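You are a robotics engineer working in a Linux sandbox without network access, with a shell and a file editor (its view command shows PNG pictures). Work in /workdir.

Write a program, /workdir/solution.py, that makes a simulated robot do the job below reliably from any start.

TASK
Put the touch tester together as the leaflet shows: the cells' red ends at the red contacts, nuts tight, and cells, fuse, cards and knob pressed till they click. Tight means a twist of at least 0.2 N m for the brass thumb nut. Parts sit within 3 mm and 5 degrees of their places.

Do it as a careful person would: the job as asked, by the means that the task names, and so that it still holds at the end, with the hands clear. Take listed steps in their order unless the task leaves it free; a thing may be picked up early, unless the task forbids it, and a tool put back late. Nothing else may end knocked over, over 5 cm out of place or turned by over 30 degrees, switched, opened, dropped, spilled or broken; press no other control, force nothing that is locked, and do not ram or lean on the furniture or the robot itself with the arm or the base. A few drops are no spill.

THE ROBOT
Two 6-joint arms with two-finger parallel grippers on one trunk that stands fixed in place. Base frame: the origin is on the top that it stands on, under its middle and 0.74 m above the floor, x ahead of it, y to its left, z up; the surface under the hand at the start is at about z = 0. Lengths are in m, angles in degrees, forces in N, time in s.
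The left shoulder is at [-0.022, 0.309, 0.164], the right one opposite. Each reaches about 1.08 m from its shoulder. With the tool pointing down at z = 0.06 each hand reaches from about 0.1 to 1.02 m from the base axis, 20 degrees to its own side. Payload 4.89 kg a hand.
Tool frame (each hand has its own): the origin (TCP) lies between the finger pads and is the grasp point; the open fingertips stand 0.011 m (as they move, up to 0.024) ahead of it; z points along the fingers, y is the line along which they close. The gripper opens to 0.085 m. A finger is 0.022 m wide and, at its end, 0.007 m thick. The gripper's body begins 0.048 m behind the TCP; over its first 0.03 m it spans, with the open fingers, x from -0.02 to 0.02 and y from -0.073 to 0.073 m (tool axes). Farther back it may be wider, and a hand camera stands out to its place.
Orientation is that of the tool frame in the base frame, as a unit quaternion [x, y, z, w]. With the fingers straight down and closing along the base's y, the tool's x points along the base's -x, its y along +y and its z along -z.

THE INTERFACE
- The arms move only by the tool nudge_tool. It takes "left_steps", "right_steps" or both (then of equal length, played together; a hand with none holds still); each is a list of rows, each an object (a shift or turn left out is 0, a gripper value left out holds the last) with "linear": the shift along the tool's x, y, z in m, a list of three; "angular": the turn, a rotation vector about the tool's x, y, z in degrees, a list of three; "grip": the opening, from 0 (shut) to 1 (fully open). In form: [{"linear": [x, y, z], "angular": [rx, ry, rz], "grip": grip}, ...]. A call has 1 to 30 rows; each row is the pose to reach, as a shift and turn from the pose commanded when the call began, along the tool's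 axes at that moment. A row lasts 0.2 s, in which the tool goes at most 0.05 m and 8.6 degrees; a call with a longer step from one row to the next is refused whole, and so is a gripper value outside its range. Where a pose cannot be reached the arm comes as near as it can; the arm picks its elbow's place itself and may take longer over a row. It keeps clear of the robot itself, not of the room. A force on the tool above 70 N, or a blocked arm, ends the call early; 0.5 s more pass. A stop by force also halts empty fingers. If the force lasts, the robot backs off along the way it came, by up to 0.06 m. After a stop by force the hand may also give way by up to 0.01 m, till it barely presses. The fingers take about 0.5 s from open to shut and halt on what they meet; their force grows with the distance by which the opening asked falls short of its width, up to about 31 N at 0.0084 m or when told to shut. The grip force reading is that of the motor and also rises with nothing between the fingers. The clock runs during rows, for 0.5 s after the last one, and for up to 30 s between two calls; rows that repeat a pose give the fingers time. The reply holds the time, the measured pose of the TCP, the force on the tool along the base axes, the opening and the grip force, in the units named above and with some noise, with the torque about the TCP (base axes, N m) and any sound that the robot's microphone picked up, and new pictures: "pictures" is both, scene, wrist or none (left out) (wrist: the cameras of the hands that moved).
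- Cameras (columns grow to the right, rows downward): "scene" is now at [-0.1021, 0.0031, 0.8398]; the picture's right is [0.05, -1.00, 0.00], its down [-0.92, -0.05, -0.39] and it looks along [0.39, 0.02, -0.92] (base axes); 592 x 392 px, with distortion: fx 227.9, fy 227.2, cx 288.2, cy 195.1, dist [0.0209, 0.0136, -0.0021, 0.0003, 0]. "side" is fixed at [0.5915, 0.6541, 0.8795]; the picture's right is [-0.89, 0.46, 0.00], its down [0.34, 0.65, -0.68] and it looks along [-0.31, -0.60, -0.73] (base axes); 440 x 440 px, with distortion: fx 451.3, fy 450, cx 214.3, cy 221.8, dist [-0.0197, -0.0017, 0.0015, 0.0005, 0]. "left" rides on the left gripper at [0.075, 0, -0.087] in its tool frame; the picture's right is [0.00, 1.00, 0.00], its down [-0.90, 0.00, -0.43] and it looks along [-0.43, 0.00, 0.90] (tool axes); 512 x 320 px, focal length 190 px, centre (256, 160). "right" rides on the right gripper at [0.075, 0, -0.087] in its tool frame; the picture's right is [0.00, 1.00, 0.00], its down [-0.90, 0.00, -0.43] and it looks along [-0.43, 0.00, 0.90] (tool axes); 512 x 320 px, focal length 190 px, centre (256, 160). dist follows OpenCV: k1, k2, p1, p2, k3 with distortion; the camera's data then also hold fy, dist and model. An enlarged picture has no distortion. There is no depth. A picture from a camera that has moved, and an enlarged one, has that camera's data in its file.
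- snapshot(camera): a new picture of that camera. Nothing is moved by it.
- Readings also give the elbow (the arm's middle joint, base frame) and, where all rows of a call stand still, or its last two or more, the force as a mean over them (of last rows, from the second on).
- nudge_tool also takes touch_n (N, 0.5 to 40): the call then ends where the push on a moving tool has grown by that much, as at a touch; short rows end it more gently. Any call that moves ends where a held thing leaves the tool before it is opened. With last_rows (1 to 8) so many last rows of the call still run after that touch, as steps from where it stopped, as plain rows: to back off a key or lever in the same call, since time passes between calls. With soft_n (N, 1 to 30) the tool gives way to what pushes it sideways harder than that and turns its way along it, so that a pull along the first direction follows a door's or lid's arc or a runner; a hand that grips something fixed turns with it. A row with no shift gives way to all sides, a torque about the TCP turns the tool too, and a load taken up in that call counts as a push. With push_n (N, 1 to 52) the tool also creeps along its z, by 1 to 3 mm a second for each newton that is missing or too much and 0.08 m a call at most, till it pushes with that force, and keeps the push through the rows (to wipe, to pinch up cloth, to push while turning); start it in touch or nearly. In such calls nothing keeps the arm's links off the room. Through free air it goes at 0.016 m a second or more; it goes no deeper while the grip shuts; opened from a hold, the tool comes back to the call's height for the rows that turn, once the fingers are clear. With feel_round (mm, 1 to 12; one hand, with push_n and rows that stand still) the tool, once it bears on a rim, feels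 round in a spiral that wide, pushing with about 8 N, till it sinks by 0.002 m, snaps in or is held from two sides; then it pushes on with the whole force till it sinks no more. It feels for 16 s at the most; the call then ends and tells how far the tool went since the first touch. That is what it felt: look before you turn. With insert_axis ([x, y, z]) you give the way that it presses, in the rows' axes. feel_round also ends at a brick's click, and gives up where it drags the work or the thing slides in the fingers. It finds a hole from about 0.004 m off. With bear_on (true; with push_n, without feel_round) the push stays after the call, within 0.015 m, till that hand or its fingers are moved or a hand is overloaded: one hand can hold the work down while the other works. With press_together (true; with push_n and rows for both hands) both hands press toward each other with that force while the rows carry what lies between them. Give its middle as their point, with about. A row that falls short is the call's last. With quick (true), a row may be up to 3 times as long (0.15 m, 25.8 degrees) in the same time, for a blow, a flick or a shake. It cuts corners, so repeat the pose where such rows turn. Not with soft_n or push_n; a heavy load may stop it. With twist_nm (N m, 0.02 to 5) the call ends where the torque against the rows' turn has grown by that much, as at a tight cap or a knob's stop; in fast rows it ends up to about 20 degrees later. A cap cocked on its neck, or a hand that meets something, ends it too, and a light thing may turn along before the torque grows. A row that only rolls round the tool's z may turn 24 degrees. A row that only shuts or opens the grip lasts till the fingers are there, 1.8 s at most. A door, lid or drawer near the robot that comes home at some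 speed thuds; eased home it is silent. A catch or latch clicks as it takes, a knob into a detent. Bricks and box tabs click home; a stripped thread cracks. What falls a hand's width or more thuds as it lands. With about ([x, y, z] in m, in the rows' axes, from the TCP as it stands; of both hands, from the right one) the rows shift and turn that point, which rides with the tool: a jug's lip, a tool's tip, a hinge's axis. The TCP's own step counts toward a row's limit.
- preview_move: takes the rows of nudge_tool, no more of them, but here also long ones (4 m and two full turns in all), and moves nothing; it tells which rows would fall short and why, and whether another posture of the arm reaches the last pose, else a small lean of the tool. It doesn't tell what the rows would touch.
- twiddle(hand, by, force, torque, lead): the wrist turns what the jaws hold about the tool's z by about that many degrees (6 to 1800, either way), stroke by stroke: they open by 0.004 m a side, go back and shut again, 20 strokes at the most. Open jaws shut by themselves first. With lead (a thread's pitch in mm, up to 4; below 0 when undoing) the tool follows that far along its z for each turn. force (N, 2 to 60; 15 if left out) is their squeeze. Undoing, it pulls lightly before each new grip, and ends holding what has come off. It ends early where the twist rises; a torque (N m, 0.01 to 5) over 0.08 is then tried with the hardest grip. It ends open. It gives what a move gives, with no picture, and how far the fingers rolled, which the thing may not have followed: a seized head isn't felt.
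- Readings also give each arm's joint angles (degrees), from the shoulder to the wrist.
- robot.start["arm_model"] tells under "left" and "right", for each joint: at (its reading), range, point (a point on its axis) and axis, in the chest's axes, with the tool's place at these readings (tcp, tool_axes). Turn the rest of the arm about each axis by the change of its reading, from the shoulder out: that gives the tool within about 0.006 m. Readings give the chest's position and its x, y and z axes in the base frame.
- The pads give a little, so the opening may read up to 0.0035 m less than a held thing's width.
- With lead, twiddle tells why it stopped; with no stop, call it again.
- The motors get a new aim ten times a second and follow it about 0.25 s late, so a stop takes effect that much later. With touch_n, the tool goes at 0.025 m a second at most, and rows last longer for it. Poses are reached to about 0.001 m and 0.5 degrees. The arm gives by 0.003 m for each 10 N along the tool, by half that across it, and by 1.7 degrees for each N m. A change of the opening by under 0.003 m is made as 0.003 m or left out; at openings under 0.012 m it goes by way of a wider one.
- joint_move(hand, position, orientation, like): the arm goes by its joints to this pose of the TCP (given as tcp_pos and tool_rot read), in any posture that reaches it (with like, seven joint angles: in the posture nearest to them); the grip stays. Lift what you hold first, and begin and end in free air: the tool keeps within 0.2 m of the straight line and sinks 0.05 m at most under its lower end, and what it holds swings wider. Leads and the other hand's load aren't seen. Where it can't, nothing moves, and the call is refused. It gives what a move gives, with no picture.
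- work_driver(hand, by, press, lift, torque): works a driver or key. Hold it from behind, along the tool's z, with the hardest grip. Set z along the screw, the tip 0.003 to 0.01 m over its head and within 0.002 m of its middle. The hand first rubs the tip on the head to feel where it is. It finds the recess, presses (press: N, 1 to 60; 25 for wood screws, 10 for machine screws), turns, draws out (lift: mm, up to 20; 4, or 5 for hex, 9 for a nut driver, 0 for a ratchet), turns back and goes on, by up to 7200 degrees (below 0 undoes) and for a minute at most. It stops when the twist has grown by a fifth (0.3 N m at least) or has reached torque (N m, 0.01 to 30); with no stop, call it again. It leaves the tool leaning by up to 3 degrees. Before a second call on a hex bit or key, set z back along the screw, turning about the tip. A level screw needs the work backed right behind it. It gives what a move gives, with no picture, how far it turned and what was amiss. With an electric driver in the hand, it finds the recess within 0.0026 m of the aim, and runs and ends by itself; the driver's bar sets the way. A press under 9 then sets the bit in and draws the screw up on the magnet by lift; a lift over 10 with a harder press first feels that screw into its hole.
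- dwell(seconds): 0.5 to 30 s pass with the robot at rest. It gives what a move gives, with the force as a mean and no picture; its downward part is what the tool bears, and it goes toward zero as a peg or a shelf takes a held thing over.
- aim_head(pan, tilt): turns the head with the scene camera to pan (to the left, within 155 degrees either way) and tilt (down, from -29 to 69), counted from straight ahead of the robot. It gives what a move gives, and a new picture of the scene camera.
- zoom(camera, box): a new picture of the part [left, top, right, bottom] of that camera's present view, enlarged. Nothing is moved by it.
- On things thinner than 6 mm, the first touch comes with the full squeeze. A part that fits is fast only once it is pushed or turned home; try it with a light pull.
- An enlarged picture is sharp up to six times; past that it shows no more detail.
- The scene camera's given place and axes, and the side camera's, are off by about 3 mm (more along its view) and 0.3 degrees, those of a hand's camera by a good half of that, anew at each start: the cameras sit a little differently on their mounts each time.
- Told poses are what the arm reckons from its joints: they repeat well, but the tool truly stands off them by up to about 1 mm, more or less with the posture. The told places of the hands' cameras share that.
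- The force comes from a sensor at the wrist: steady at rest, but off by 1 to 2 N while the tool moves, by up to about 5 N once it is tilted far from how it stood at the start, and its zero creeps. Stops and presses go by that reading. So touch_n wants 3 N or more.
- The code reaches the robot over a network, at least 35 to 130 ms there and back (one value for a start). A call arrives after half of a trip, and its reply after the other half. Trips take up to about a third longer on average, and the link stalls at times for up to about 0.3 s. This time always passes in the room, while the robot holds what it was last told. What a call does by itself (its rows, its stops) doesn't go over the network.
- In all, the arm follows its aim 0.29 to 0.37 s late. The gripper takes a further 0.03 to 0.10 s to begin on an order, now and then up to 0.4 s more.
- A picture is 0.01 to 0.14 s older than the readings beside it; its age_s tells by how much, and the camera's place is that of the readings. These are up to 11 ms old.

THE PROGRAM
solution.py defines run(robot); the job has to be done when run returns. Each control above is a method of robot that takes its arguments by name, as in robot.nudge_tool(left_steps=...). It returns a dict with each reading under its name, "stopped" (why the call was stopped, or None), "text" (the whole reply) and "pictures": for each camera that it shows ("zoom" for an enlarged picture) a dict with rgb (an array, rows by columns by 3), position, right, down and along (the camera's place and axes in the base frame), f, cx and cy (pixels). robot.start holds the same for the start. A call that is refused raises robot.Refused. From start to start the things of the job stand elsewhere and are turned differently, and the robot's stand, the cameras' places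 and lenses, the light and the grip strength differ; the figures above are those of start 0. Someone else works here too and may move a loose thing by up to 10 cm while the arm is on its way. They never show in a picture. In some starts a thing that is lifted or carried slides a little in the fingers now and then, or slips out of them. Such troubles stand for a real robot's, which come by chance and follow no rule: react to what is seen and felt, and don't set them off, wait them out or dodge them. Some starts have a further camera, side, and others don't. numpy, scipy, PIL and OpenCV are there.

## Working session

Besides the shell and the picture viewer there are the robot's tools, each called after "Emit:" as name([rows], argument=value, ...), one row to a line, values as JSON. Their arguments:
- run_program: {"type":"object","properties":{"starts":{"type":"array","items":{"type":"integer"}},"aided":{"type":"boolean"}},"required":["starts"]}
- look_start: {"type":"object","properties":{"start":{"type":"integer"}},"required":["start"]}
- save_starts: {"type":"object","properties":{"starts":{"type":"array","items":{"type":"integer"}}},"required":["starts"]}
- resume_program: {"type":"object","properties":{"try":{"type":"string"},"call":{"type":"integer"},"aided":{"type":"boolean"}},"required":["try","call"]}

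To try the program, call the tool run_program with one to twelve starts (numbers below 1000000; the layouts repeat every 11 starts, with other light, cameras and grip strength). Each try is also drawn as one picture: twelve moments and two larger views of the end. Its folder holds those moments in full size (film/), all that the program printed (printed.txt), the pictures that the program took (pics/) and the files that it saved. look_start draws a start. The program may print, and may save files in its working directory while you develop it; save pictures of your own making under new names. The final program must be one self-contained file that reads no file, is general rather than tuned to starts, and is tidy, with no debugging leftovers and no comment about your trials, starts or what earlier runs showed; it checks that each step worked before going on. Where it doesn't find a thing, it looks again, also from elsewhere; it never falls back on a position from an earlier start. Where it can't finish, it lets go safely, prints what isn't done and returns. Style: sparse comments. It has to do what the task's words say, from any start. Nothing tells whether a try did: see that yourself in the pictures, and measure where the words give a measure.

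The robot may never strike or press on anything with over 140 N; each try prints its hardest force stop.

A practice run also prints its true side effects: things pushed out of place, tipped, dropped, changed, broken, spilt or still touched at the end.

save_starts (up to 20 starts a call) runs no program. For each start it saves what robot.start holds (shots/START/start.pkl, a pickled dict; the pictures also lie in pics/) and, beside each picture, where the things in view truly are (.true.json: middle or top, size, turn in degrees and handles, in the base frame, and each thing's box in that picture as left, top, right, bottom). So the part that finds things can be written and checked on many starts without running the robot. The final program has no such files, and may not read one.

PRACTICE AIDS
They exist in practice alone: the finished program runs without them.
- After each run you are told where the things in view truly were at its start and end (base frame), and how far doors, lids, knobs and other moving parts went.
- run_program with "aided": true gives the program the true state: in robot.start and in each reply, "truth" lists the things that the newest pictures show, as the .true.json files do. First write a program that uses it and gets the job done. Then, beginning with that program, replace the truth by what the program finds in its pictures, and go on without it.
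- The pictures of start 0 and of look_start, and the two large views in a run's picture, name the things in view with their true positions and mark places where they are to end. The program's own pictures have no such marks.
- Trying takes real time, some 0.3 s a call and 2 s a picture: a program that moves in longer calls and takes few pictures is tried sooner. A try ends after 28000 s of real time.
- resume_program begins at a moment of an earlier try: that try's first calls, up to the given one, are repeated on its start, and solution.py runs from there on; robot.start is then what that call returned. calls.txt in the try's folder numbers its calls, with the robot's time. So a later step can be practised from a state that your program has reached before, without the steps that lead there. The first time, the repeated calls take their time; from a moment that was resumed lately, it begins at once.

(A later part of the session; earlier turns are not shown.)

```bash
cd /workdir && cat src/a_geom.py src/b_parts.py
```

```text
"""Assembles the touch tester with two arms, guided by the hand cameras."""
import copy
import itertools
import math

import cv2
import numpy as np
from scipy.spatial import ConvexHull
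from scipy.spatial.transform import Rotation

MM = 0.001
EX, EY, EZ = np.eye(3)
DOWN = np.diag([-1.0, 1.0, -1.0])


# ---------------------------------------------------------------- poses

def rot(vector):
    """Rotation matrix of a rotation vector in degrees."""
    return cv2.Rodrigues(np.radians(np.asarray(vector, float)))[0]


def rotvec(R):
    return np.degrees(Rotation.from_matrix(R).as_rotvec())


def pose(p=(0, 0, 0), R=None):
    T = np.eye(4)
    T[:3, 3] = p
    if R is not None:
        T[:3, :3] = R
    return T


def at(x=0.0, y=0.0, z=0.0, R=None):
    """A pose given in millimetres."""
    return pose(np.array([x, y, z]) * MM, R)


def inv(T):
    return pose(-T[:3, :3].T @ T[:3, 3], T[:3, :3].T)


def apply(T, points):
    return np.asarray(points) @ T[:3, :3].T + T[:3, 3]


def shifted(T, shift):
    return pose(T[:3, 3] + shift, T[:3, :3])


def unit(v):
    return np.asarray(v, float) / np.linalg.norm(v)


def frame(z, x):
    z = unit(z)
    x = unit(x - z * (np.asarray(x) @ z))
    return np.column_stack([x, np.cross(z, x), z])


def heading(v):
    return math.degrees(math.atan2(v[1], v[0]))


def flat(p, yaw):
    return pose(p, rot(EZ * yaw))


def angle(a, b):
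    return math.degrees(math.acos(np.clip(unit(a) @ unit(b), -1, 1)))


def blend(poses):
    poses = np.array(poses)
    return pose(poses[:, :3, 3].mean(0), Rotation.from_matrix(poses[:, :3, :3]).mean().as_matrix())


def gap(A, B):
    """Distance and angle between two poses."""
    cosine = (np.trace(A[:3, :3].T @ B[:3, :3]) - 1) / 2
    return np.linalg.norm(A[:3, 3] - B[:3, 3]), math.degrees(math.acos(np.clip(cosine, -1, 1)))


# ---------------------------------------------------------------- shapes (built in millimetres)

def box(x0, x1, y0, y1, z0, z1):
    return np.array(list(itertools.product((x0, x1), (y0, y1), (z0, z1))), float)


def ring(x, y, r, z, n=24, phase=0.0):
    a = np.radians(phase) + np.arange(n) * 2 * np.pi / n
    return np.column_stack([x + r * np.cos(a), y + r * np.sin(a), np.full(n, z)])


def lathe(x, y, profile, n=24, phase=0.0):
    return np.vstack([ring(x, y, r, z, n, phase) for r, z in profile])


def rounded(x0, x1, y0, y1, z0, z1, r):
    a = math.sqrt(2) - 1
    offsets = np.array([np.roll([1, a, a], k) for k in range(3)]) * r
    corners = box(x0 + r, x1 - r, y0 + r, y1 - r, z0 + r, z1 - r)
    signs = box(-1, 1, -1, 1, -1, 1)
    return (corners[:, None] + signs[:, None] * offsets).reshape(-1, 3)


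def rect(x0, x1, y0, y1, z):
    return np.array([[x0, y0, z], [x1, y0, z], [x1, y1, z], [x0, y1, z]], float)


class Shape:
    """Convex solids and flat marks, as edges to match and as planes that hide."""

    def __init__(self, solids=(), marks=(), smooth=(), hiding=()):
        points, edges, self.planes, self.corners = [], [], [], []
        count = 0
        for kind, group in (("sharp", solids), ("smooth", smooth), ("hiding", hiding)):
            for solid in group:
                solid = np.asarray(solid, float) * MM
                hull = ConvexHull(solid)
                faces = hull.equations
                self.planes.append(np.unique(faces.round(7), axis=0))
                self.corners.append(solid)
                for i, (simplex, others) in enumerate(zip(hull.simplices, hull.neighbors)):
                    for k, j in enumerate(others):
                        cosine = faces[i, :3] @ faces[j, :3]
                        if kind != "hiding" and i < j and cosine < 0.9999:
                            ends = np.delete(simplex, k) + count
                            edges.append((*ends, *faces[i, :3], *faces[j, :3], kind == "sharp" and cosine < 0.8))
                points.append(solid)
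                count += len(solid)
        for mark in marks:
            mark = np.asarray(mark, float) * MM
            normal = unit(np.cross(mark[1] - mark[0], mark[2] - mark[1]))
            for k in range(len(mark)):
                edges.append((count + k, count + (k + 1) % len(mark), *normal, *normal, True))
            points.append(mark)
            count += len(mark)
        edges = np.array(edges, float).reshape(-1, 9)
        self.points = np.vstack(points)
        self.ends = edges[:, :2].astype(int)
        self.normals = edges[:, 2:8].reshape(-1, 2, 3)
        self.sharp = edges[:, 8] > 0
        self.middle = (self.points.min(0) + self.points.max(0)) / 2

    def hides(self, eye, points, grow=0.0):
        """Which points are hidden from the eye; both in the shape's own frame."""
        hidden = np.zeros(len(points), bool)
        rays = points - eye
        length = np.linalg.norm(rays, axis=1)
        rays = rays / length[:, None]
        for planes, corners in zip(self.planes, self.corners):
            centre = corners.mean(0) - eye
            reach = np.linalg.norm(corners - corners.mean(0), axis=1).max() + 2 * abs(grow)
            near = np.flatnonzero(centre @ centre - (rays @ centre) ** 2 < reach ** 2)
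            if not len(near):
                continue
            rate = rays[near] @ planes[:, :3].T
            rate[np.abs(rate) < 1e-9] = 1e-9
            t = (grow - planes[:, :3] @ eye - planes[:, 3]) / rate
            enter = np.where(rate < 0, t, 0).max(1)
            leave = np.minimum(np.where(rate > 0, t, 9).min(1), length[near])
            hidden[near] |= leave > enter
        return hidden

    def distance(self, points):
        """Lower bound of the distance of points (own frame) from the solids."""
        return np.min([(points @ p[:, :3].T + p[:, 3]).max(1) for p in self.planes], axis=0)


# ---------------------------------------------------------------- pictures and edge matching

def sight_gaps(eye, points, capsules):
    """How near the lines from the eye to the points come to capsules (rows: two ends and a radius)."""
    ray, run, off = (points - eye)[:, None], capsules[:, 3:6] - capsules[:, :3], eye - capsules[:, :3]
    rr, cc, rc = (ray * ray).sum(-1), (run * run).sum(-1) + 1e-9, (ray * run).sum(-1)
    ro, co = (ray * off).sum(-1), (run * off).sum(-1)
    s = np.clip((rc * co - ro * cc) / np.maximum(rr * cc - rc * rc, 1e-15), 0, 1)
    t = np.clip((rc * s + co) / cc, 0, 1)
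    s = np.clip((rc * t - ro) / rr, 0, 1)
    return (np.linalg.norm(off + ray * s[..., None] - run * t[..., None], axis=-1) - capsules[:, 6]).min(1, initial=1.0)


class View:
    """A picture with its camera pose; `screens` (shape, pose) and `bars` (capsules) block the sight."""

    def __init__(self, picture, correction=None):
        self.rgb = np.asarray(picture["rgb"])
        self.size = np.array(self.rgb.shape[1::-1])
        self.f = float(picture["f"])
        self.centre = np.array([picture["cx"], picture["cy"]], float)
        axes = np.column_stack([picture[k] for k in ("right", "down", "along")])
        u, _, vt = np.linalg.svd(axes)
        self.told = pose(picture["position"], u @ vt)
        self.T = self.told if correction is None else self.told @ correction
        self.screens = []
        self.bars = np.zeros((0, 7))
        self.labels = None
        self.tone = cv2.GaussianBlur(np.sqrt(self.rgb.astype(np.float32) + 12), (0, 0), 0.7)

    @property
    def eye(self):
        return self.T[:3, 3]

    def project(self, points):
        local = (np.asarray(points) - self.eye) @ self.T[:3, :3]
        return local[..., :2] / np.maximum(local[..., 2:], 1e-4) * self.f + self.centre

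    def rays(self, pixels):
        xy = (np.asarray(pixels, float) - self.centre) / self.f
        return np.concatenate([xy, np.ones_like(xy[..., :1])], -1) @ self.T[:3, :3].T

    def on_level(self, pixels, z):
        rays = self.rays(pixels)
        return self.eye + rays * ((z - self.eye[2]) / np.minimum(rays[..., 2:], -1e-3))

    def inside(self, pixels, margin=0.0):
        return np.all((pixels >= margin) & (pixels <= self.size - margin), axis=-1)

    def blocked(self, points, grow=0.6 * MM):
        hidden = sight_gaps(self.eye, points, self.bars) < 0
        for shape, T in self.screens:
            back = inv(T)
            hidden |= shape.hides(apply(back, self.eye), apply(back, points), grow)
        return hidden

    def sample(self, image, pixels):
        grid = (np.asarray(pixels) - 0.5).astype(np.float32)
        grid = grid[:, None] if grid.ndim == 2 else grid
        values = cv2.remap(image, grid[..., 0], grid[..., 1], cv2.INTER_LINEAR, borderMode=cv2.BORDER_REPLICATE)
        return values[:, 0] if np.ndim(pixels) == 2 else values


def edge_samples(view, shape, T, spacing=4.0):
    """Visible points on the shape's edges: edge numbers, fractions along them, own-frame points, picture normals."""
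    eye = apply(inv(T), view.eye)
    a, b = shape.points[shape.ends[:, 0]], shape.points[shape.ends[:, 1]]
    facing = np.einsum("ijk,ik->ij", shape.normals, eye - a) > 0
    shown = (facing[:, 0] != facing[:, 1]) | (facing[:, 0] & shape.sharp)
    ahead = np.minimum(*[(apply(T, e) - view.eye) @ view.T[:3, 2] for e in (a, b)]) > 0.01
    run = view.project(apply(T, b)) - view.project(apply(T, a))
    length = np.linalg.norm(run, axis=1)
    edges = np.flatnonzero(shown & ahead & (length > 0.3))
    counts = np.floor(np.minimum(length[edges], 2000) / spacing + (edges * 0.618) % 1).astype(int)
    index = np.repeat(edges, counts)
    fraction = (np.arange(len(index)) - np.repeat(np.cumsum(counts) - counts, counts) + 0.5) / np.repeat(counts, counts)
    points = a[index] + (b - a)[index] * fraction[:, None]
    keep = np.flatnonzero(view.inside(view.project(apply(T, points)), 3))
    keep = keep[~shape.hides(eye, points[keep], -0.05 * MM)]
    keep = keep[~view.blocked(apply(T, points[keep]))]
    along = run[index[keep]] / length[index[keep], None]
    return index[keep], fraction[keep], points[keep], np.column_stack([along[:, 1], -along[:, 0]])


def edge_offsets(view, pixels, normals, width):
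    """Offset along each normal to the likeliest edge within about `width` pixels, and its weight."""
    reach = int(math.ceil(2.2 * width)) + 2
    steps = np.arange(-reach, reach + 1, dtype=float)
    line = pixels[:, None] + normals[:, None] * steps[None, :, None]
    along = np.column_stack([-normals[:, 1], normals[:, 0]])[:, None]
    profile = sum(view.sample(view.tone, line + along * k) for k in (-1.5, 0, 1.5)) / 3
    slope = np.linalg.norm(profile[:, 2:] - profile[:, :-2], axis=2)
    left, mid, right = slope[:, :-2], slope[:, 1:-1], slope[:, 2:]
    offsets = steps[2:-2] + 0.5 * (right - left) / np.maximum(2 * mid - left - right, 1e-6)
    offsets = np.clip(offsets, steps[2:-2] - 0.5, steps[2:-2] + 0.5)
    strength = mid ** 2 / (mid ** 2 + 0.7 ** 2) * ((mid >= left) & (mid > right))
    best = np.argmax(strength * np.exp(-0.5 * (offsets / (1.5 * width)) ** 2), axis=1)
    rows = np.arange(len(best))
    return offsets[rows, best], strength[rows, best]


FREE = (15, 15, 15, 15, 15, 15)
UPRIGHT = (15, 15, 0.5, 0.15, 0.15, 15)


def fit(views, shape, T, slack=UPRIGHT, width=6.0, axes=None):
    """Refines a pose on the pictures' edges. `slack` is how far (mm, degrees) it may plausibly move
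    along and about `axes` (default: the base axes). Returns the pose and the share of edges that match."""
    axes = np.eye(3) if axes is None else axes
    shapes = shape if isinstance(shape, list) else [shape] * len(views)
    slack = np.maximum(np.array(slack, float), 1e-3)
    moved = np.zeros(6)
    widths = [max(width * 0.7 ** k, 1.0) for k in range(int(math.log(max(width, 1)) / 0.357) + 4)]
    score = 0.0
    for w in widths:
        pivot = apply(T, shapes[0].middle)
        rows, offsets, strengths = [], [], []
        for view, shape in zip(views, shapes):
            _, _, points, normals = edge_samples(view, shape, T, 3.0 + 0.5 * w)
            if len(points) < 5:
                continue
            world = apply(T, points)
            pixels = view.project(world)
            offset, strength = edge_offsets(view, pixels, normals, w)
            motions = [np.broadcast_to(e * MM, world.shape) for e in axes.T]
            motions += [np.cross(e, world - pivot) * math.radians(1) for e in axes.T]
            rows.append(np.column_stack([((view.project(world + 0.01 * m) - pixels) * normals).sum(1) * 100
                                         for m in motions]))
            offsets.append(offset)
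            strengths.append(strength)
        if not rows:
            return T, 0.0
        J, offset, strength = np.vstack(rows), np.concatenate(offsets), np.concatenate(strengths)
        step = np.zeros(6)
        for scale in (2.0, 1.2, 0.8, 0.6):
            weight = strength / (1 + ((offset - J @ step) / (scale * w)) ** 2) ** 2 / (4.0 * w ** 2)
            step = np.linalg.solve(J.T @ (J * weight[:, None]) + np.diag(slack ** -2.0),
                                   J.T @ (weight * offset) - moved * slack ** -2.0)
        moved += step
        turn = rot(axes @ step[3:])
        T = pose(pivot + turn @ (T[:3, 3] - pivot) + axes @ step[:3] * MM, turn @ T[:3, :3])
        score = float(np.mean(strength * (np.abs(offset - J @ step) < 1.2)))
    return T, score


# ---------------------------------------------------------------- the parts (millimetres)

STUDS = ((-88, -20), (88, -20))
SLOTS = (-50, -22, 6, 34)
SHAFT = (60, 30)
CELL_BAYS = ((-52, -52), (52, -52))
BOARD_SEAT = at(0, 30, 16)
COVER_SEAT = at(0, 0, 36)
DECK = 39.0


def wedge(profile, span):
    """A prism along y from an outline in x and z."""
    return np.array([(x, y, z) for x, z in profile for y in span], float)


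def funnel(x, y, half, slot, mouth, z0, z1, z2):
    """A socket: four walls round a slot with a chamfered mouth."""
    walls = []
    for k in (-1, 1):
        for axis in (0, 1):
            outline = [(slot[axis], z0), (half[axis], z0), (half[axis], z2), (mouth[axis], z2), (slot[axis], z1)]
            span = mouth[1] if axis == 0 else half[0]
            wall = wedge(outline, (-span, span)) * (k, 1, 1)
            walls.append(wall[:, [axis, 1 - axis, 2]] + (x, y, 0))
    return walls


def chassis_walls():
    return [box(-105, 105, -90, -87, 0, 36), box(-105, 105, 87, 90, 0, 36),
            box(-105, -102, -90, 90, 0, 36), box(102, 105, -90, 90, 0, 36)]


def studs():
    return [lathe(x, y, [(3.05, 36.3), (3.05, 49.3), (1.85, 51.3)], 16) for x, y in STUDS]


def chassis_shape():
    solids = chassis_walls() + funnel(0, -52, (5, 12), (1.1, 8), (2.25, 9.15), 8, 16.5, 17.9)
    smooth = studs()
    for k in (-1, 1):
        solids.append(lathe(88 * k, -20, [(4.85, 8), (4.85, 36.3)], 6))
        solids += [lathe(68 * k, y, [(3.95, 8), (3.95, 16)], 6) for y in (12, 48)]
        smooth.append(lathe(68 * k, 48, [(1.2, 16), (1.2, 21), (0.7, 23)], 8))
    for x, y in CELL_BAYS:
        solids.append(box(x - 32.8, x + 32.8, y - 6.8, y + 6.8, 8, 12))
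        contact = wedge([(32.8, 8), (36.2, 8), (36.2, 27), (34.5, 27), (32.8, 24)], (-8, 8))
        clip = wedge([(9.5, 8), (12.55, 8), (12.55, 23.75), (10.65, 23.75), (9.5, 22.5)], (20, 30))[:, [1, 0, 2]]
        solids += [contact * (k, 1, 1) + (x, y, 0) for k in (-1, 1)]
        solids += [clip * (k, j, 1) + (x, y, 0) for k in (-1, 1) for j in (-1, 1)]
    return Shape(solids, smooth=smooth, hiding=[box(-105, 105, -90, 90, 0, 8)])


def board_shape():
    solids = [box(-75, 75, -25, 25, 0, 1.7)]
    marks = [ring(68 * k, 18, 2.27, 1.7) for k in (-1, 1)]
    marks += [rect(-58, 50, y - 0.4, y + 0.4, 1.7) for y in (-22.27, -20.54, 20.54, 22.27)]
    for x in SLOTS:
        solids += funnel(x, 0, (4.55, 19.05), (1.1, 15.4), (2.34, 16.55), 1.7, 10.5, 11.7)
    smooth = [rounded(53, 67, -7, 7, 0.7, 13.6, 0.8), lathe(60, 0, [(2.95, 13.6), (2.95, 34.2), (1.9, 35.8)], 16)]
    return Shape(solids, marks, smooth)


def cover_pieces():
    marks = [ring(x, y, 3.37, 3.1) for x, y in STUDS] + [ring(*SHAFT, 4.5, 3.1), rect(-62, 46, 49.1, 77, 3.1)]
    for x in SLOTS:
        marks += [rect(x - 1.8, x + 1.8, 13.9, 46.1, 3.1), rect(x - 9.2, x + 9.2, 51.9, 74.2, 3.1)]
    handle = [rounded(-31.8, 31.8, -35.8, -24.2, 17, 28, 3)]
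    handle += [rounded(x - 4, x + 4, -36, -24, 0, 18, 1.5) for x in (-28, 28)]
    return [box(-105, 105, -90, 90, 0, 3.1)], marks, handle


def cell_piece(start, end):
    return lathe(0, 0, [(9.03, start), (9.03, end)], 32)[:, [2, 0, 1]]


def fuse_blades():
    blade = np.vstack([rect(-t, t, -w, w, z) for t, w, z in ((0.4, 2.8, 7.7), (0.4, 2.8, 1.1), (0.12, 2.35, 0))])
    return [blade + (0, y, 0) for y in (-4.73, 4.73)]


def card_shape(foot):
    return Shape([box(-0.85, 0.85, -15, 15, foot, 26.5)], [rect(-1.82, 1.82, -11, 11, 42.05)], [CARD_HEAD])


FUSE_BODY = rounded(-2.3, 2.3, -9.5, 9.5, 7.65, 19.85, 1)
CARD_HEAD = rounded(-4.05, 4.05, -15, 15, 26, 42, 1.9)
NUT_DISC = lathe(0, 0, [(12.7, 6.5), (12.7, 13.3), (12.2, 14)], 32)
KNOB_BODY = lathe(0, 0, [(10.87, 0), (10.87, 14.5), (9.4, 16)], 32)
CHASSIS = chassis_shape()
BOARD = board_shape()
COVER = Shape(*cover_pieces())
CELL = Shape([cell_piece(-32.5, 20.9), cell_piece(20.9, 31.7)])
FUSE = Shape(fuse_blades(), smooth=[FUSE_BODY])
CARD = card_shape(0)
NUT = Shape(marks=[ring(0, 0, r, 14.05, 32) for r in (3.4, 12.2)], hiding=[NUT_DISC, lathe(0, 0, [(7, 0), (7, 7)])])
KNOB = Shape(smooth=[KNOB_BODY], marks=[ring(0, 0, 7.2, 16.05, 32)])
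LEAFLET = Shape(hiding=[wedge([(-96.5, 0), (96.5, 0), (0, 265)], (-210, 210))[:, [1, 0, 2]]])
LEAFLET_SCREEN = Shape(hiding=[wedge([(-101, 0), (101, 0), (-10, 275), (10, 275)], (-218, 218))[:, [1, 0, 2]]])
CARTONS = Shape(hiding=[box(-6, 400, -1000, 1000, 0, 110)])


# ---------------------------------------------------------------- the gripper

def tip(width):
    """How far the fingertips stand ahead of the TCP at an opening, in millimetres."""
    return math.sqrt(57.4 ** 2 - (width / 2 - 5.5) ** 2) - 32.7


def finger_shape(width):
    outline = [(11, 37.4), (11, 4.5), (9.68, 1.32), (6.5, 0)]
    pieces = [[(k * x, y, -z) for k in (-1, 1) for y in span for x, z in outline] for span in ((0, 1.56), (1.56, 6.6))]
    pieces.append([(x, y, -z) for x in (-7, 7) for y, z in ((6.6, 6.4), (11.55, 6.4), (13.55, 11.4), (13.55, 30), (6.6, 30))])
    return Shape([(np.array(p) + (0, width / 2, tip(width))) * (1, k, 1) for p in pieces for k in (-1, 1)])


def gripper_shape(width):
    y, z = width / 2, tip(width)
    pieces = [box(-11, 11, y - 0.3, y + 6.8, z - 38, z), box(-7.5, 7.5, y, y + 14, z - 38, z - 6),
              np.vstack([box(-20, 20, y - 1, y + 16, z - 50, z - 35), box(-20, 20, 3, 24, -70, -60)]),
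              np.vstack([box(-14, 14, y + 8, y + 33, z - 52, z - 35), box(-14, 14, 45, 73, -78, -55)])]
    return Shape(hiding=[p * (1, k, 1) for p in pieces for k in (-1, 1)] + [box(-38, 38, -42, 42, -140, -62)])


def gripper_balls(width):
    """Spheres (centres in the tool frame, radii) that stand for the hand; the first ten are the pads'."""
    y, z = width / 2, tip(width)
    pads = [(x, y + 3.3, z - 3.5, 3.6) for x in (-8, 0, 8)] + [(x, y + 3.3, z - 14, 3.6) for x in (-7.5, 7.5)]
    links = [(0, y + 7.5, z - 13, 7), (0, y + 7.5, z - 26, 8), (7, y + 8, z - 45, 13), (-7, y + 8, z - 45, 13),
             (0, y + 22, z - 47, 14), (0, (y + 80) / 2, (z - 107) / 2, 15), (0, 57, -62, 17)]
    balls = [(a, k * b, c, r) for group in (pads, links) for a, b, c, r in group for k in (-1, 1)]
    balls += [(0, 0, -68, 24), (0, 0, -95, 42), (0, 0, -130, 42), (80, 0, -98, 27), (55, 0, -125, 20)]
    balls = np.array(balls) * MM
    return balls[:, :3], balls[:, 3]
```

```bash
cd /workdir && cat src/b_partskinds.py src/c_arms.py
```

```text
# ---------------------------------------------------------------- how the parts look

GREY, MAT, RED, ORANGE, YELLOW, GREEN, BLUE, PURPLE, WHITE = (1 << k for k in range(9))
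ANY = 511
CARD_COLOURS = {"red": RED, "blue": BLUE, "yellow": YELLOW, "white": WHITE}


def grid(xs, ys, zs):
    return np.array(list(itertools.product(xs, ys, zs)), float)


class Kind:
    """A part's shape and looks. `patches` are (colours, possible middles, least and greatest area) of what gives it
    away, `probes` are (colours, points) that must show so, and `rests` are the ways it can lie. `core` is a piece
    of one colour, and `standing` what shows of it when it stands in a slot."""

    def __init__(self, name, shape, patches, probes, rests=(np.eye(4),), yaws=range(0, 360, 10), lifts=(0, 7, 14),
                 slack=(15, 15, 8, 8, 8, 15), tries=1, core=None, standing=None):
        self.name, self.shape, self.rests, self.yaws, self.slack, self.tries = name, shape, rests, yaws, slack, tries
        self.patches = [(colours, np.array(middles) * MM, area) for colours, middles, area in patches]
        self.lifts = np.array(lifts) * MM
        self.core = core and (core[0], Shape(smooth=[core[1]]))
        self.standing = standing or shape
        self.probes = np.vstack([points for _, points in probes]) * MM
        self.colours = np.concatenate([[colours] * len(points) for colours, points in probes])
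        self.weights = np.concatenate([[1 / len(probes) / len(points)] * len(points) for _, points in probes])
        self.reach = np.linalg.norm(shape.points - shape.middle, axis=1).max()
        corners = shape.points[ConvexHull(shape.points).vertices]
        self.hull = np.unique(corners[np.argmax(corners @ grid(*[(-1, 0.01, 1)] * 3).T, axis=0)], axis=0)


def outline(x, y, z):
    sides = np.linspace(-0.85, 0.85, 5)
    return np.vstack([grid(sides * x, (-y, y), [z]), grid((-x, x), sides * y, [z])])


def leaning(height, half, degrees):
    return [at(z=height + half * abs(math.sin(math.radians(a))), R=rot(EY * a)) for a in degrees]


SIDEWAYS, EDGEWAYS, HEADLONG = rot(EY * 90), rot(EX * 90), rot(EX * 180)
KINDS = {kind.name: kind for kind in [
    Kind("cover", COVER, [(RED, [(SLOTS[0], 63, 3)], (150, 900)), (BLUE, [(SLOTS[1], 63, 3)], (150, 900))],
         [(colour, grid((x - 5, x + 5), (57, 69), [3])) for x, colour in zip(SLOTS, CARD_COLOURS.values())]
         + [(WHITE, outline(99, 84, 3)), (ANY - WHITE, outline(111, 96, 3))],
         yaws=range(0, 360, 4), lifts=(0, 18, 36), slack=(15, 15, 8, 4, 4, 15)),
    Kind("chassis", CHASSIS, [(RED, [(34.5 + x, y, 23) for x, y in CELL_BAYS], (18, 900))],
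         [(RED, grid([34.5 + x for x, _ in CELL_BAYS], (-56, -48), [25])), (ANY - MAT, outline(99, 84, 30)),
          (ANY - MAT, outline(99, 84, 2)), (MAT, outline(122, 107, 20))],
         yaws=range(0, 360, 4), lifts=[0], slack=(15, 15, 1, 0.2, 0.2, 15), tries=2),
    Kind("board", BOARD, [(BLUE, [(60, 0, 9)], (70, 700))],
         [(BLUE, grid((55, 65), (-5, 5), [9])), (GREEN, grid((-70, -64), (-10, 0, 10), [1.7])),
          (GREEN | YELLOW, grid((-60, -36, -8, 20, 48, 70), (-20, 20), [1.7])), (GREY, grid(SLOTS, (-12, 0, 12), [9]))],
         leaning(0, 75, (0, -8, 8)), range(0, 360, 4)),
    *[Kind(name + " card", CARD, [(colour, [(0, 0, 35), (0, 0, 41)], (90, 1100))],
           [(colour, grid((-2.9, 2.9), (-13, -6, 6, 13), (39, 41))), (colour, grid([0], (-12, 0, 12), (29, 35))),
            (ANY - colour, grid([0], (-24, 24), [38]))],
           [at(z=5), at(z=4.05, R=SIDEWAYS), at(z=42, R=HEADLONG), at(z=15, R=EDGEWAYS)], tries=2,
           core=(colour, CARD_HEAD), standing=card_shape(14))
      for name, colour in CARD_COLOURS.items()],
    Kind("cell", CELL, [(PURPLE, [(-6, 0, 0)], (350, 1700))],
         [(PURPLE, grid((-28, -15, 0, 15), (-4, 4), (-4, 4))), (RED, grid([26], (-4, 4), (-4, 4)))],
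         leaning(9, 32, (0, -10, 10)), core=(PURPLE | RED, cell_piece(-32.5, 31.7))),
    Kind("nut", NUT, [(YELLOW, [(0, 0, 13)], (250, 1100))],
         [(YELLOW, ring(0, 0, 9, 14, 8)), (ANY - YELLOW, ring(0, 0, 21, 8, 8))], yaws=[0],
         slack=(15, 15, 6, 5, 5, 0), core=(YELLOW, lathe(0, 0, [(12.5, 13), (12.5, 14)]))),
    Kind("knob", KNOB, [(WHITE, [(0, 0, 16)], (60, 330)), (ANY - MAT, [(0, 0, 8)], (330, 1000))],
         [(WHITE, ring(0, 0, 3.5, 16, 6)), (GREY, ring(0, 0, 9.3, 15, 8)), (GREY, ring(0, 0, 9.3, 14, 8, 22)),
          (MAT, ring(0, 0, 21, 8, 8))], yaws=[0], slack=(15, 15, 6, 5, 5, 0), core=(ANY - MAT, KNOB_BODY)),
    Kind("fuse", FUSE, [(ORANGE, [(0, 0, 13.7)], (45, 420))],
         [(ORANGE, grid([0], (-7.5, -3, 3, 7.5), (10, 17.5))), (GREY | WHITE, grid([0], (-4.7, 4.7), [4])),
          (ANY - ORANGE, grid((-16, 16), (-16, 16), (-2, 30)))],
         [at(z=2.3, R=SIDEWAYS), at(z=19.85, R=HEADLONG), at(z=9.5, R=EDGEWAYS), at(z=10, R=rot(EY * 115)),
          at(z=0, R=rot(EY * 65))], slack=(15, 15, 8, 15, 15, 15), tries=2, core=(ORANGE, FUSE_BODY))]}


# ---------------------------------------------------------------- kinematics and clearance

UPPER, FORE, WRIST, TOOL, OFFSET = 0.425, 0.392, 0.1, 0.242, 0.134
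LOWEST = np.array([-165, -90, 12, -60, 22, -168])
HIGHEST = np.array([165, 105, 157.5, 265, 158, 168])
CAMERA = at(75, 0, -87.8, np.array([[0, -0.9027, -0.4303], [1, 0, 0], [0, -0.4303, 0.9027]]))
STAND = np.array([[0, 0, 0, 0, 0, 0.06, 0.048], [0.035, 0, 0.095, -0.08, 0, 0.095, 0.028],
                  [0, 0, 0.1, -0.15, 0, 0.8, 0.022]])


def ball_gaps(centres, radii, capsules):
    """Least gap between spheres (n, k, 3) and capsules (n or 1, m, 7), for each n."""
    a, run = capsules[:, None, :, :3], capsules[:, None, :, 3:6] - capsules[:, None, :, :3]
    to = centres[:, :, None] - a
    t = np.clip((to * run).sum(-1) / np.maximum((run * run).sum(-1), 1e-9), 0, 1)
    return (np.linalg.norm(to - t[..., None] * run, axis=-1) - radii[:, None] - capsules[:, None, :, 6]).min((1, 2))


class Chain:
    """One arm with its elbow up; the left one is the mirror image of the right."""

    def __init__(self, base):
        self.flip = np.array([1.0, -np.sign(base[1]), 1.0])
        self.base = np.asarray(base, float)

    def links(self, q):
        """Capsules (n, 8, 7) from the foot to the flange, and tool poses (n, 4, 4)."""
        pan, lift, elbow, wrist, bend, roll = np.radians(np.atleast_2d(q)).T[:, :, None]
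        out = np.cos(pan) * EX + np.sin(pan) * EY
        side = np.cos(pan) * EY - np.sin(pan) * EX

        def along(a):
            return np.cos(a) * EZ + np.sin(a) * out

        hub = self.base * self.flip + 0 * out
        shoulder = hub + 0.138 * side
        joint = shoulder + UPPER * along(lift)
        first = joint - 0.131 * side + FORE * along(lift + elbow)
        second = first + 0.127 * side
        reach = along(lift + elbow - wrist + np.pi / 2)
        third = second + WRIST * reach
        z = np.cos(bend) * side + np.sin(bend) * along(lift + elbow - wrist + np.pi)
        x = -np.cos(roll) * reach - np.sin(roll) * np.cross(z, reach)
        T = np.tile(np.eye(4), (len(z), 1, 1))
        T[:, :3, :3] = np.stack([x, np.cross(z, x), z], -1) * self.flip[:, None] * self.flip
        T[:, :3, 3] = (third + TOOL * z) * self.flip
        bones = [(hub - 0.164 * EZ, hub - 0.13 * EZ, 0.075), (hub - 0.1 * EZ, hub + 0.02 * EZ, 0.06),
                 (shoulder - 0.1 * side, shoulder + 0.02 * side, 0.06), (shoulder, joint, 0.052),
                 (joint - 0.13 * side, joint + 0.01 * side, 0.057), (joint - 0.131 * side, first, 0.04),
                 (first - 0.02 * side, second, 0.042), (second - 0.01 * reach, third + 0.01 * reach, 0.042),
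                 (third - 0.02 * z, third + 0.09 * z, 0.042)]
        capsules = [np.column_stack([a * self.flip, b * self.flip, np.full(len(z), r)]) for a, b, r in bones]
        return np.stack(capsules, 1), T

    def solve(self, poses):
        """Joint angles (n, 6) for tool poses; NaN where there are none within the limits."""
        poses = np.asarray(poses).reshape(-1, 4, 4)
        x, z = poses[:, :3, 0] * self.flip, poses[:, :3, 2] * self.flip
        centre = (poses[:, :3, 3] - self.base) * self.flip - TOOL * z
        with np.errstate(invalid="ignore", divide="ignore"):
            pan = np.arctan2(centre[:, 1], centre[:, 0]) - np.arcsin(OFFSET / np.hypot(centre[:, 0], centre[:, 1]))
            out = np.cos(pan)[:, None] * EX + np.sin(pan)[:, None] * EY
            bend = np.arccos(np.clip((z * np.cross(EZ, out)).sum(1), -1, 1))
            pitch = np.arctan2((z * out).sum(1), z[:, 2]) - np.pi / 2
            reach = np.cos(pitch)[:, None] * EZ + np.sin(pitch)[:, None] * out
            rest = centre - WRIST * reach
            u, v = (rest * out).sum(1), rest[:, 2]
            elbow = np.arccos((u * u + v * v - UPPER ** 2 - FORE ** 2) / (2 * UPPER * FORE))
            lift = np.arctan2(u, v) - np.arctan2(FORE * np.sin(elbow), UPPER + FORE * np.cos(elbow))
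            roll = np.arctan2((x * np.cross(reach, z)).sum(1), -(x * reach).sum(1))
            q = np.degrees(np.column_stack([pan, lift, elbow, lift + elbow - pitch + np.pi / 2, bend, roll]))
            q[:, 3] = (q[:, 3] + 76) % 360 - 76
        return q


def within_limits(q, extra=0.0):
    return np.all((q >= LOWEST - extra) & (q <= HIGHEST + extra), axis=-1)


def arm_balls(capsules):
    """Spheres along the links beyond the shoulder."""
    counts = {3: 5, 4: 3, 5: 7, 6: 3, 7: 3, 8: 3}
    spots = [(k, t) for k, n in counts.items() for t in np.linspace(0, 1, n)]
    index, t = np.array([k for k, _ in spots]), np.array([t for _, t in spots])[None, :, None]
    return capsules[:, index, :3] * (1 - t) + capsules[:, index, 3:6] * t, capsules[0, index, 6]


def between(A, B, count):
    """Poses on the straight way from A to B, both included."""
    t = np.linspace(0, 1, count + 1)[:, None]
    poses = np.tile(np.eye(4), (count + 1, 1, 1))
    poses[:, :3, 3] = A[:3, 3] + (B[:3, 3] - A[:3, 3]) * t
    poses[:, :3, :3] = A[:3, :3] @ Rotation.from_rotvec(rotvec(A[:3, :3].T @ B[:3, :3]) * t, degrees=True).as_matrix()
    return poses


def straight(A, B, step=0.01, turn=3.0):
    distance, degrees = gap(A, B)
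    return between(A, B, max(1, math.ceil(max(distance / step, degrees / turn))))


def paced(poses, step, turn):
    """Thins out a dense path into rows."""
    rows, last = [], poses[0]
    for here, ahead in zip(poses[1:], poses[2:]):
        distance, degrees = gap(last, ahead)
        if distance > step or degrees > turn:
            rows.append(here)
            last = here
    return rows + [poses[-1]]


class Setback(Exception):
    """A move or a look did not work out; the step may be tried again."""


class Arm:
    """One arm with its gripper and camera."""

    def __init__(self, robot, name, room):
        self.robot, self.name, self.room = robot, name, room
        start = robot.start
        self.chain = Chain(np.add(start["arm_model"][name]["point"][0], start["chest position"]))
        self.other = None
        self.load = None
        self.mat = None
        self.sounds = ""
        self.correction = np.eye(4)
        self.note(start)
        self.aim = self.T.copy()
        self.mount = inv(self.T) @ View(start["pictures"][name]).told

    def note(self, reply):
        name = self.name
        self.T = pose(reply[name + "_tcp_pos"], Rotation.from_quat(reply[name + "_tool_rot"]).as_matrix())
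        self.width = reply[name + "_gripper_width"] / MM
        self.force = np.array(reply.get(name + "_mean force", reply[name + "_ft_force"]))

    def call(self, tool, **arguments):
        reply = getattr(self.robot, tool)(**arguments)
        for arm in (self, self.other):
            arm.note(reply)
        self.sounds += " ".join(line for line in reply["text"].split("\n") if "sound" in line or "heard" in line)
        return reply

    def rows(self, poses, width=None):
        grip = {} if width is None else {"grip": float(np.clip(width / 85.0, 0, 1))}
        rows, last = [], np.zeros(3)
        for step in (inv(self.aim) @ T for T in poses):
            turn = rotvec(step[:3, :3])
            last = min(turn, turn - 360 * unit(turn + 1e-12), key=lambda v: np.linalg.norm(v - last))
            rows.append(dict(linear=step[:3, 3].tolist(), angular=last.tolist(), **grip))
        return rows

    def play(self, poses, width=None, **options):
        """Runs through the poses; returns why it stopped early, if it did."""
        for k in range(0, len(poses), 30):
            part = poses[k:k + 30]
            reply = self.call("nudge_tool", **{self.name + "_steps": self.rows(part, width)}, **options)
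            self.aim = part[-1].copy()
            distance, degrees = gap(self.aim, self.T)
            if reply["stopped"] or options.get("push_n") or distance > 0.015 or degrees > 3:
                self.aim = self.T.copy() if degrees > 1.5 else pose(self.T[:3, 3], self.aim[:3, :3])
                return reply["stopped"] or "fell short"
        return None

    def line(self, goal, step=0.02, hold=0, **options):
        return self.play(list(straight(self.aim, goal, step, 6.0)[1:]) + [goal] * hold, **options)

    def fingers(self, width):
        self.play([self.aim] * 4, width)

    def pause(self, seconds=0.5):
        self.call("dwell", seconds=seconds)

    def settle(self, goal, point=(0, 0, 0), tolerance=0.3 * MM, tries=5):
        """Brings a point of the tool frame to where it is at `goal`, as nearly as the joints allow."""
        self.line(goal, 0.01, hold=1)
        for k in range(tries):
            miss = apply(goal, point) - apply(self.T, point)
            twist = rotvec(goal[:3, :3] @ self.T[:3, :3].T)
            if math.hypot(*miss[:2]) < tolerance and abs(miss[2]) < 2 * tolerance and np.abs(twist).max() < 0.55:
                break
            gain = 1.0 if np.linalg.norm(miss) > 1.2 * MM or np.abs(twist).max() > 0.8 else 0.6
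            turn = rot(twist * gain * (np.abs(twist) > (0.5, 0.5, 0.15)))
            pivot = apply(self.aim, point)
            aim = pose(pivot + turn @ (self.aim[:3, 3] - pivot) + gain * miss, turn @ self.aim[:3, :3])
            self.play([shifted(aim, EZ * 2.5 * MM), aim, aim])
        bias = self.aim @ inv(goal)
        self.aim = goal.copy()
        return bias

    # ---- clearance and routes

    def balls(self, poses, width, load=None):
        centres, radii = gripper_balls(width)
        if load is not None:
            thing, held = load
            centres = np.vstack([centres, apply(held, thing.kind.hull)])
            radii = np.concatenate([radii, np.zeros(len(thing.kind.hull))])
        return np.einsum("nij,kj->nki", poses[:, :3, :3], centres) + poses[:, None, :3, 3], radii

    def body(self, q=None):
        """Capsules that stand for the whole arm."""
        capsules, T = self.chain.links(self.chain.solve(self.T) if q is None else q)
        centres, radii = self.balls(T, self.width, self.load)
        return np.vstack([capsules[0], np.column_stack([centres[0], centres[0], radii])])

    def own_gaps(self, q, width, load=None, partner=None, meeting=False):
        """Gaps to the robot's own body, beyond what its controller insists on."""
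        capsules, T = self.chain.links(q)
        hand, limb = self.balls(T, width, load), arm_balls(capsules)
        partner = self.other.body() if partner is None else partner
        return np.min([ball_gaps(*hand, capsules[:, :4]) - 0.016, ball_gaps(*hand, STAND[None]) - 0.004,
                       ball_gaps(*hand, capsules[:, 5:6]) - 0.01,
                       ball_gaps(limb[0][:, -6:], limb[1][-6:], capsules[:, :4]) - 0.02,
                       ball_gaps(*limb, STAND[None]) - 0.012, ball_gaps(*limb, partner[None]) - 0.025,
                       ball_gaps(*hand, partner[None, :9]) - 0.025,
                       ball_gaps(*hand, partner[None, 9:]) - (-1.0 if meeting else 0.008)], axis=0)

    def room_gaps(self, q, width, load=None, skip=()):
        capsules, T = self.chain.links(q)
        hand, limb = self.balls(T, width, load), arm_balls(capsules)
        centres = np.concatenate([hand[0], limb[0][:, 8:]], axis=1)
        radii = np.concatenate([hand[1], limb[1][8:] + 0.008])
        return (self.room.distance(centres.reshape(-1, 3), skip).reshape(len(T), -1) - radii).min(1)

    def free(self, poses, margin=0.012, load=None, width=None):
        """Which tool poses can be held with room to spare."""
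        q = self.chain.solve(poses)
        good = within_limits(q)
        width = self.width if width is None else width
        if good.any():
            good[good] = (self.own_gaps(q[good], width, load) > 0) & (self.room_gaps(q[good], width, load) > margin)
        return good

    def ways(self, start, goal):
        """Dense joint paths from one pose to another, the plainest first."""
        def by_line(A, B):
            return self.chain.solve(straight(A, B))

        def by_joints(A, B):
            a, b = self.chain.solve([A, B])
            span = np.abs(b - a) / (0.9, 0.9, 0.9, 1.5, 1.5, 2.5)
            return np.linspace(a, b, 2 + int(np.nan_to_num(span).max()))

        def outward(T, z):
            away = unit((T[:3, 3] - self.chain.base) * (1, 1, 0))
            near = max(0.0, 0.3 - (T[:3, 3] - self.chain.base) @ away)
            rise = max(0.0, z - T[2, 3])
            return shifted(T, EZ * rise + away * min(near, rise))

        for z in (0.0, 0.12, 0.17, 0.24, 0.34):
            A, B = outward(start, z), outward(goal, z)
            for method in (by_line, by_joints):
                yield np.vstack([by_line(start, A), method(A, B), by_line(B, goal)])
        rolls = self.chain.solve([start, goal])[:, 5]
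        chance = np.random.default_rng(0)
        for k in range(120):
            A, B = outward(start, chance.uniform(0, 0.3)), outward(goal, chance.uniform(0, 0.3))
            q = np.nan_to_num(self.chain.solve([A, B])).mean(0) + chance.normal(0, (12, 12, 12, 15, 15, 0))
            q[5] = chance.uniform(rolls.min(), rolls.max())
            via = self.chain.links(np.clip(q, LOWEST, HIGHEST))[1][0]
            yield np.vstack([by_line(start, A), by_joints(A, via), by_joints(via, B), by_line(B, goal)])

    def route(self, goal):
        for q in self.ways(self.aim, goal):
            if not within_limits(q, 1.5).all() or np.abs(np.diff(q, axis=0)).max() > 12:
                continue
            T = self.chain.links(q)[1]
            from_ends = [np.linalg.norm(T[:, :3, 3] - T[k, :3, 3], axis=1) for k in (0, -1)]

            def ample(gaps, margin):
                wanted = [np.minimum(margin, gaps[k] - 1.5 * MM + 0.1 * d) for k, d in zip((0, -1), from_ends)]
                return np.all(gaps >= np.minimum(*wanted))

            if ample(self.room_gaps(q, self.width, self.load), 0.018) and \
                    ample(self.own_gaps(q, self.width, self.load), 0.003):
                T[0], T[-1] = self.aim, goal
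                yield T

    def allowed(self, path, further=()):
        """Asks the controller whether it can follow a path and then go on through some poses."""
        scale = 1.0
        while len(rows := paced(path, 0.05 * scale, 12 * scale) + list(further)) > 30:
            scale *= 1.3
        try:
            return "every row is in reach" in self.robot.preview_move(**{self.name + "_steps": self.rows(rows)})["text"]
        except self.robot.Refused:
            return False

    def go(self, goal, further=()):
        """Travels through free air; returns False, without moving, if there is no way."""
        for path in itertools.islice(self.route(goal), 2):
            if self.allowed(path, further):
                rows = paced(path, 0.03 if self.load else 0.045, 8.0)
                stopped = self.play(rows + [goal])
                if stopped:
                    raise Setback(f"the {self.name} arm was stopped on its way: {stopped}")
                self.trim()
                return True
        return False

    def trim(self):
        """Keeps the tracked aim from drifting away from the readings."""
        distance, degrees = gap(self.aim, self.T)
        if distance > 1.5 * MM or degrees > 0.9:
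            goal, self.aim = self.aim, self.T.copy()
            self.line(goal, hold=1)

    # ---- camera

    def picture(self, *boxes):
        """An enlarged picture of one part of the camera's view, or of four that make up the whole."""
        shots = [self.robot.zoom(camera=self.name, box=[float(b) for b in box])["pictures"]["zoom"] for box in boxes]
        tiles = [np.asarray(shot["rgb"]) for shot in shots]
        rgb = np.vstack([np.hstack(tiles[:2]), np.hstack(tiles[2:])]) if len(tiles) == 4 else tiles[0]
        view = View({**shots[0], "rgb": rgb}, self.correction)
        view.tool = view.told @ inv(self.mount)
        view.screens = [(gripper_shape(self.width), view.tool), *self.room.backdrop()]
        view.bars = np.vstack([STAND, self.body()[:7], self.other.body()[:9]])
        if self.mat is not None:
            paint(view, self.mat)
        return view

    def overview(self):
        return self.picture(*[(x, y, x + 256, y + 160) for y in (0, 160) for x in (0, 256)])

    def look(self, points, spare=1.3, most=6.0):
        """An enlarged picture of the part of the view that holds the points."""
        local = apply(inv(self.T @ self.mount @ self.correction), np.atleast_2d(points))
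        pixels = np.clip(local[:, :2] / np.maximum(local[:, 2:], 0.01) * 190.4 + (256, 160), 0, (512, 320))
        low, high = pixels.min(0), pixels.max(0)
        half = np.array([256, 160]) * np.clip(((high - low) / (512, 320)).max() * spare, 1 / most, 1)
        middle = np.clip((low + high) / 2, half, (512, 320) - half)
        return self.picture([*(middle - half), *(middle + half)])

    def viewpoints(self, point, distance, taken=(), near=None):
        """Tool poses with a clear sight of a point, apart from the eyes `taken`; the handiest first."""
        away = heading(point - self.chain.base)
        leans = [(0, 0), (15, 0), (30, 0), (45, 0), (25, 50), (25, -50), (20, 180)]
        poses, costs = [], []
        for (lean, swing), yaw, side in itertools.product(leans, range(0, 360, 30), (-0.3, 0, 0.3)):
            R = frame(rot(EZ * (away + swing)) @ rot(EY * lean) @ -EZ, rot(EZ * yaw) @ EX)
            poses.append(pose(point - R @ (CAMERA[:3, 3] + distance * unit((-0.27, side, 1))), R))
            costs.append(lean + (0 if taken or side else 10))
        poses = np.array(poses)
        eyes = (poses @ CAMERA)[:, :3, 3]
        q = self.chain.solve(poses)
        travel = np.abs(q - self.chain.solve(self.T if near is None else near)) @ (0.3, 0.2, 0.2, 0.2, 0.2, 0.15)
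        costs = costs + travel + [2 * max(0.0, angle(eye - point, EZ) - 25) for eye in eyes]
        good = self.free(poses, 0.02) & [all(angle(eye - point, old - point) > 28 for old in taken) for eye in eyes]
        for k in np.argsort(np.where(good, costs, 1e9))[:good.sum()]:
            bars = np.vstack([STAND, self.chain.links(q[k])[0][0, :6], self.other.body()])
            above = point + np.linspace(0.06, distance, 8)[:, None] * unit(eyes[k] - point)
            if sight_gaps(eyes[k], point[None], bars)[0] > 0.012 and self.room.distance(above).min() > 0.008:
                yield poses[k]

    def calibrate(self):
        """Finds how the camera really sits on its mount, from the look of the fingers."""
        sights = []
        for width in (85, 50, 14):
            self.fingers(width)
            self.pause()
            for side in ((-1, 1) if width > 20 else (0,)):
                spot = np.array([4, side * (self.width / 2 + 3), tip(self.width) - 14]) * MM
                view = self.look(apply(self.T, spot), most=3.6)
                view.screens = []
                sights.append((view, finger_shape(self.width), inv(self.T) @ view.told))
        self.mount = blend([mount for _, _, mount in sights])
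        for view, _, _ in sights:
            view.T = self.mount
        shapes = [shape for _, shape, _ in sights]
        fits = [fit([view for view, _, _ in sights], shapes, pose(np.array(guess) * MM), (3, 3, 3, 0.2, 0.2, 0.2), 12)
                for guess in ((0, 0, 0), (0, 2, 0), (0, -2, 0), (2.5, 0, 0), (-2.5, 0, 0))]
        T, score = max(fits, key=lambda f: f[1])
        self.correction = inv(self.mount) @ inv(T) @ self.mount
        return score
```

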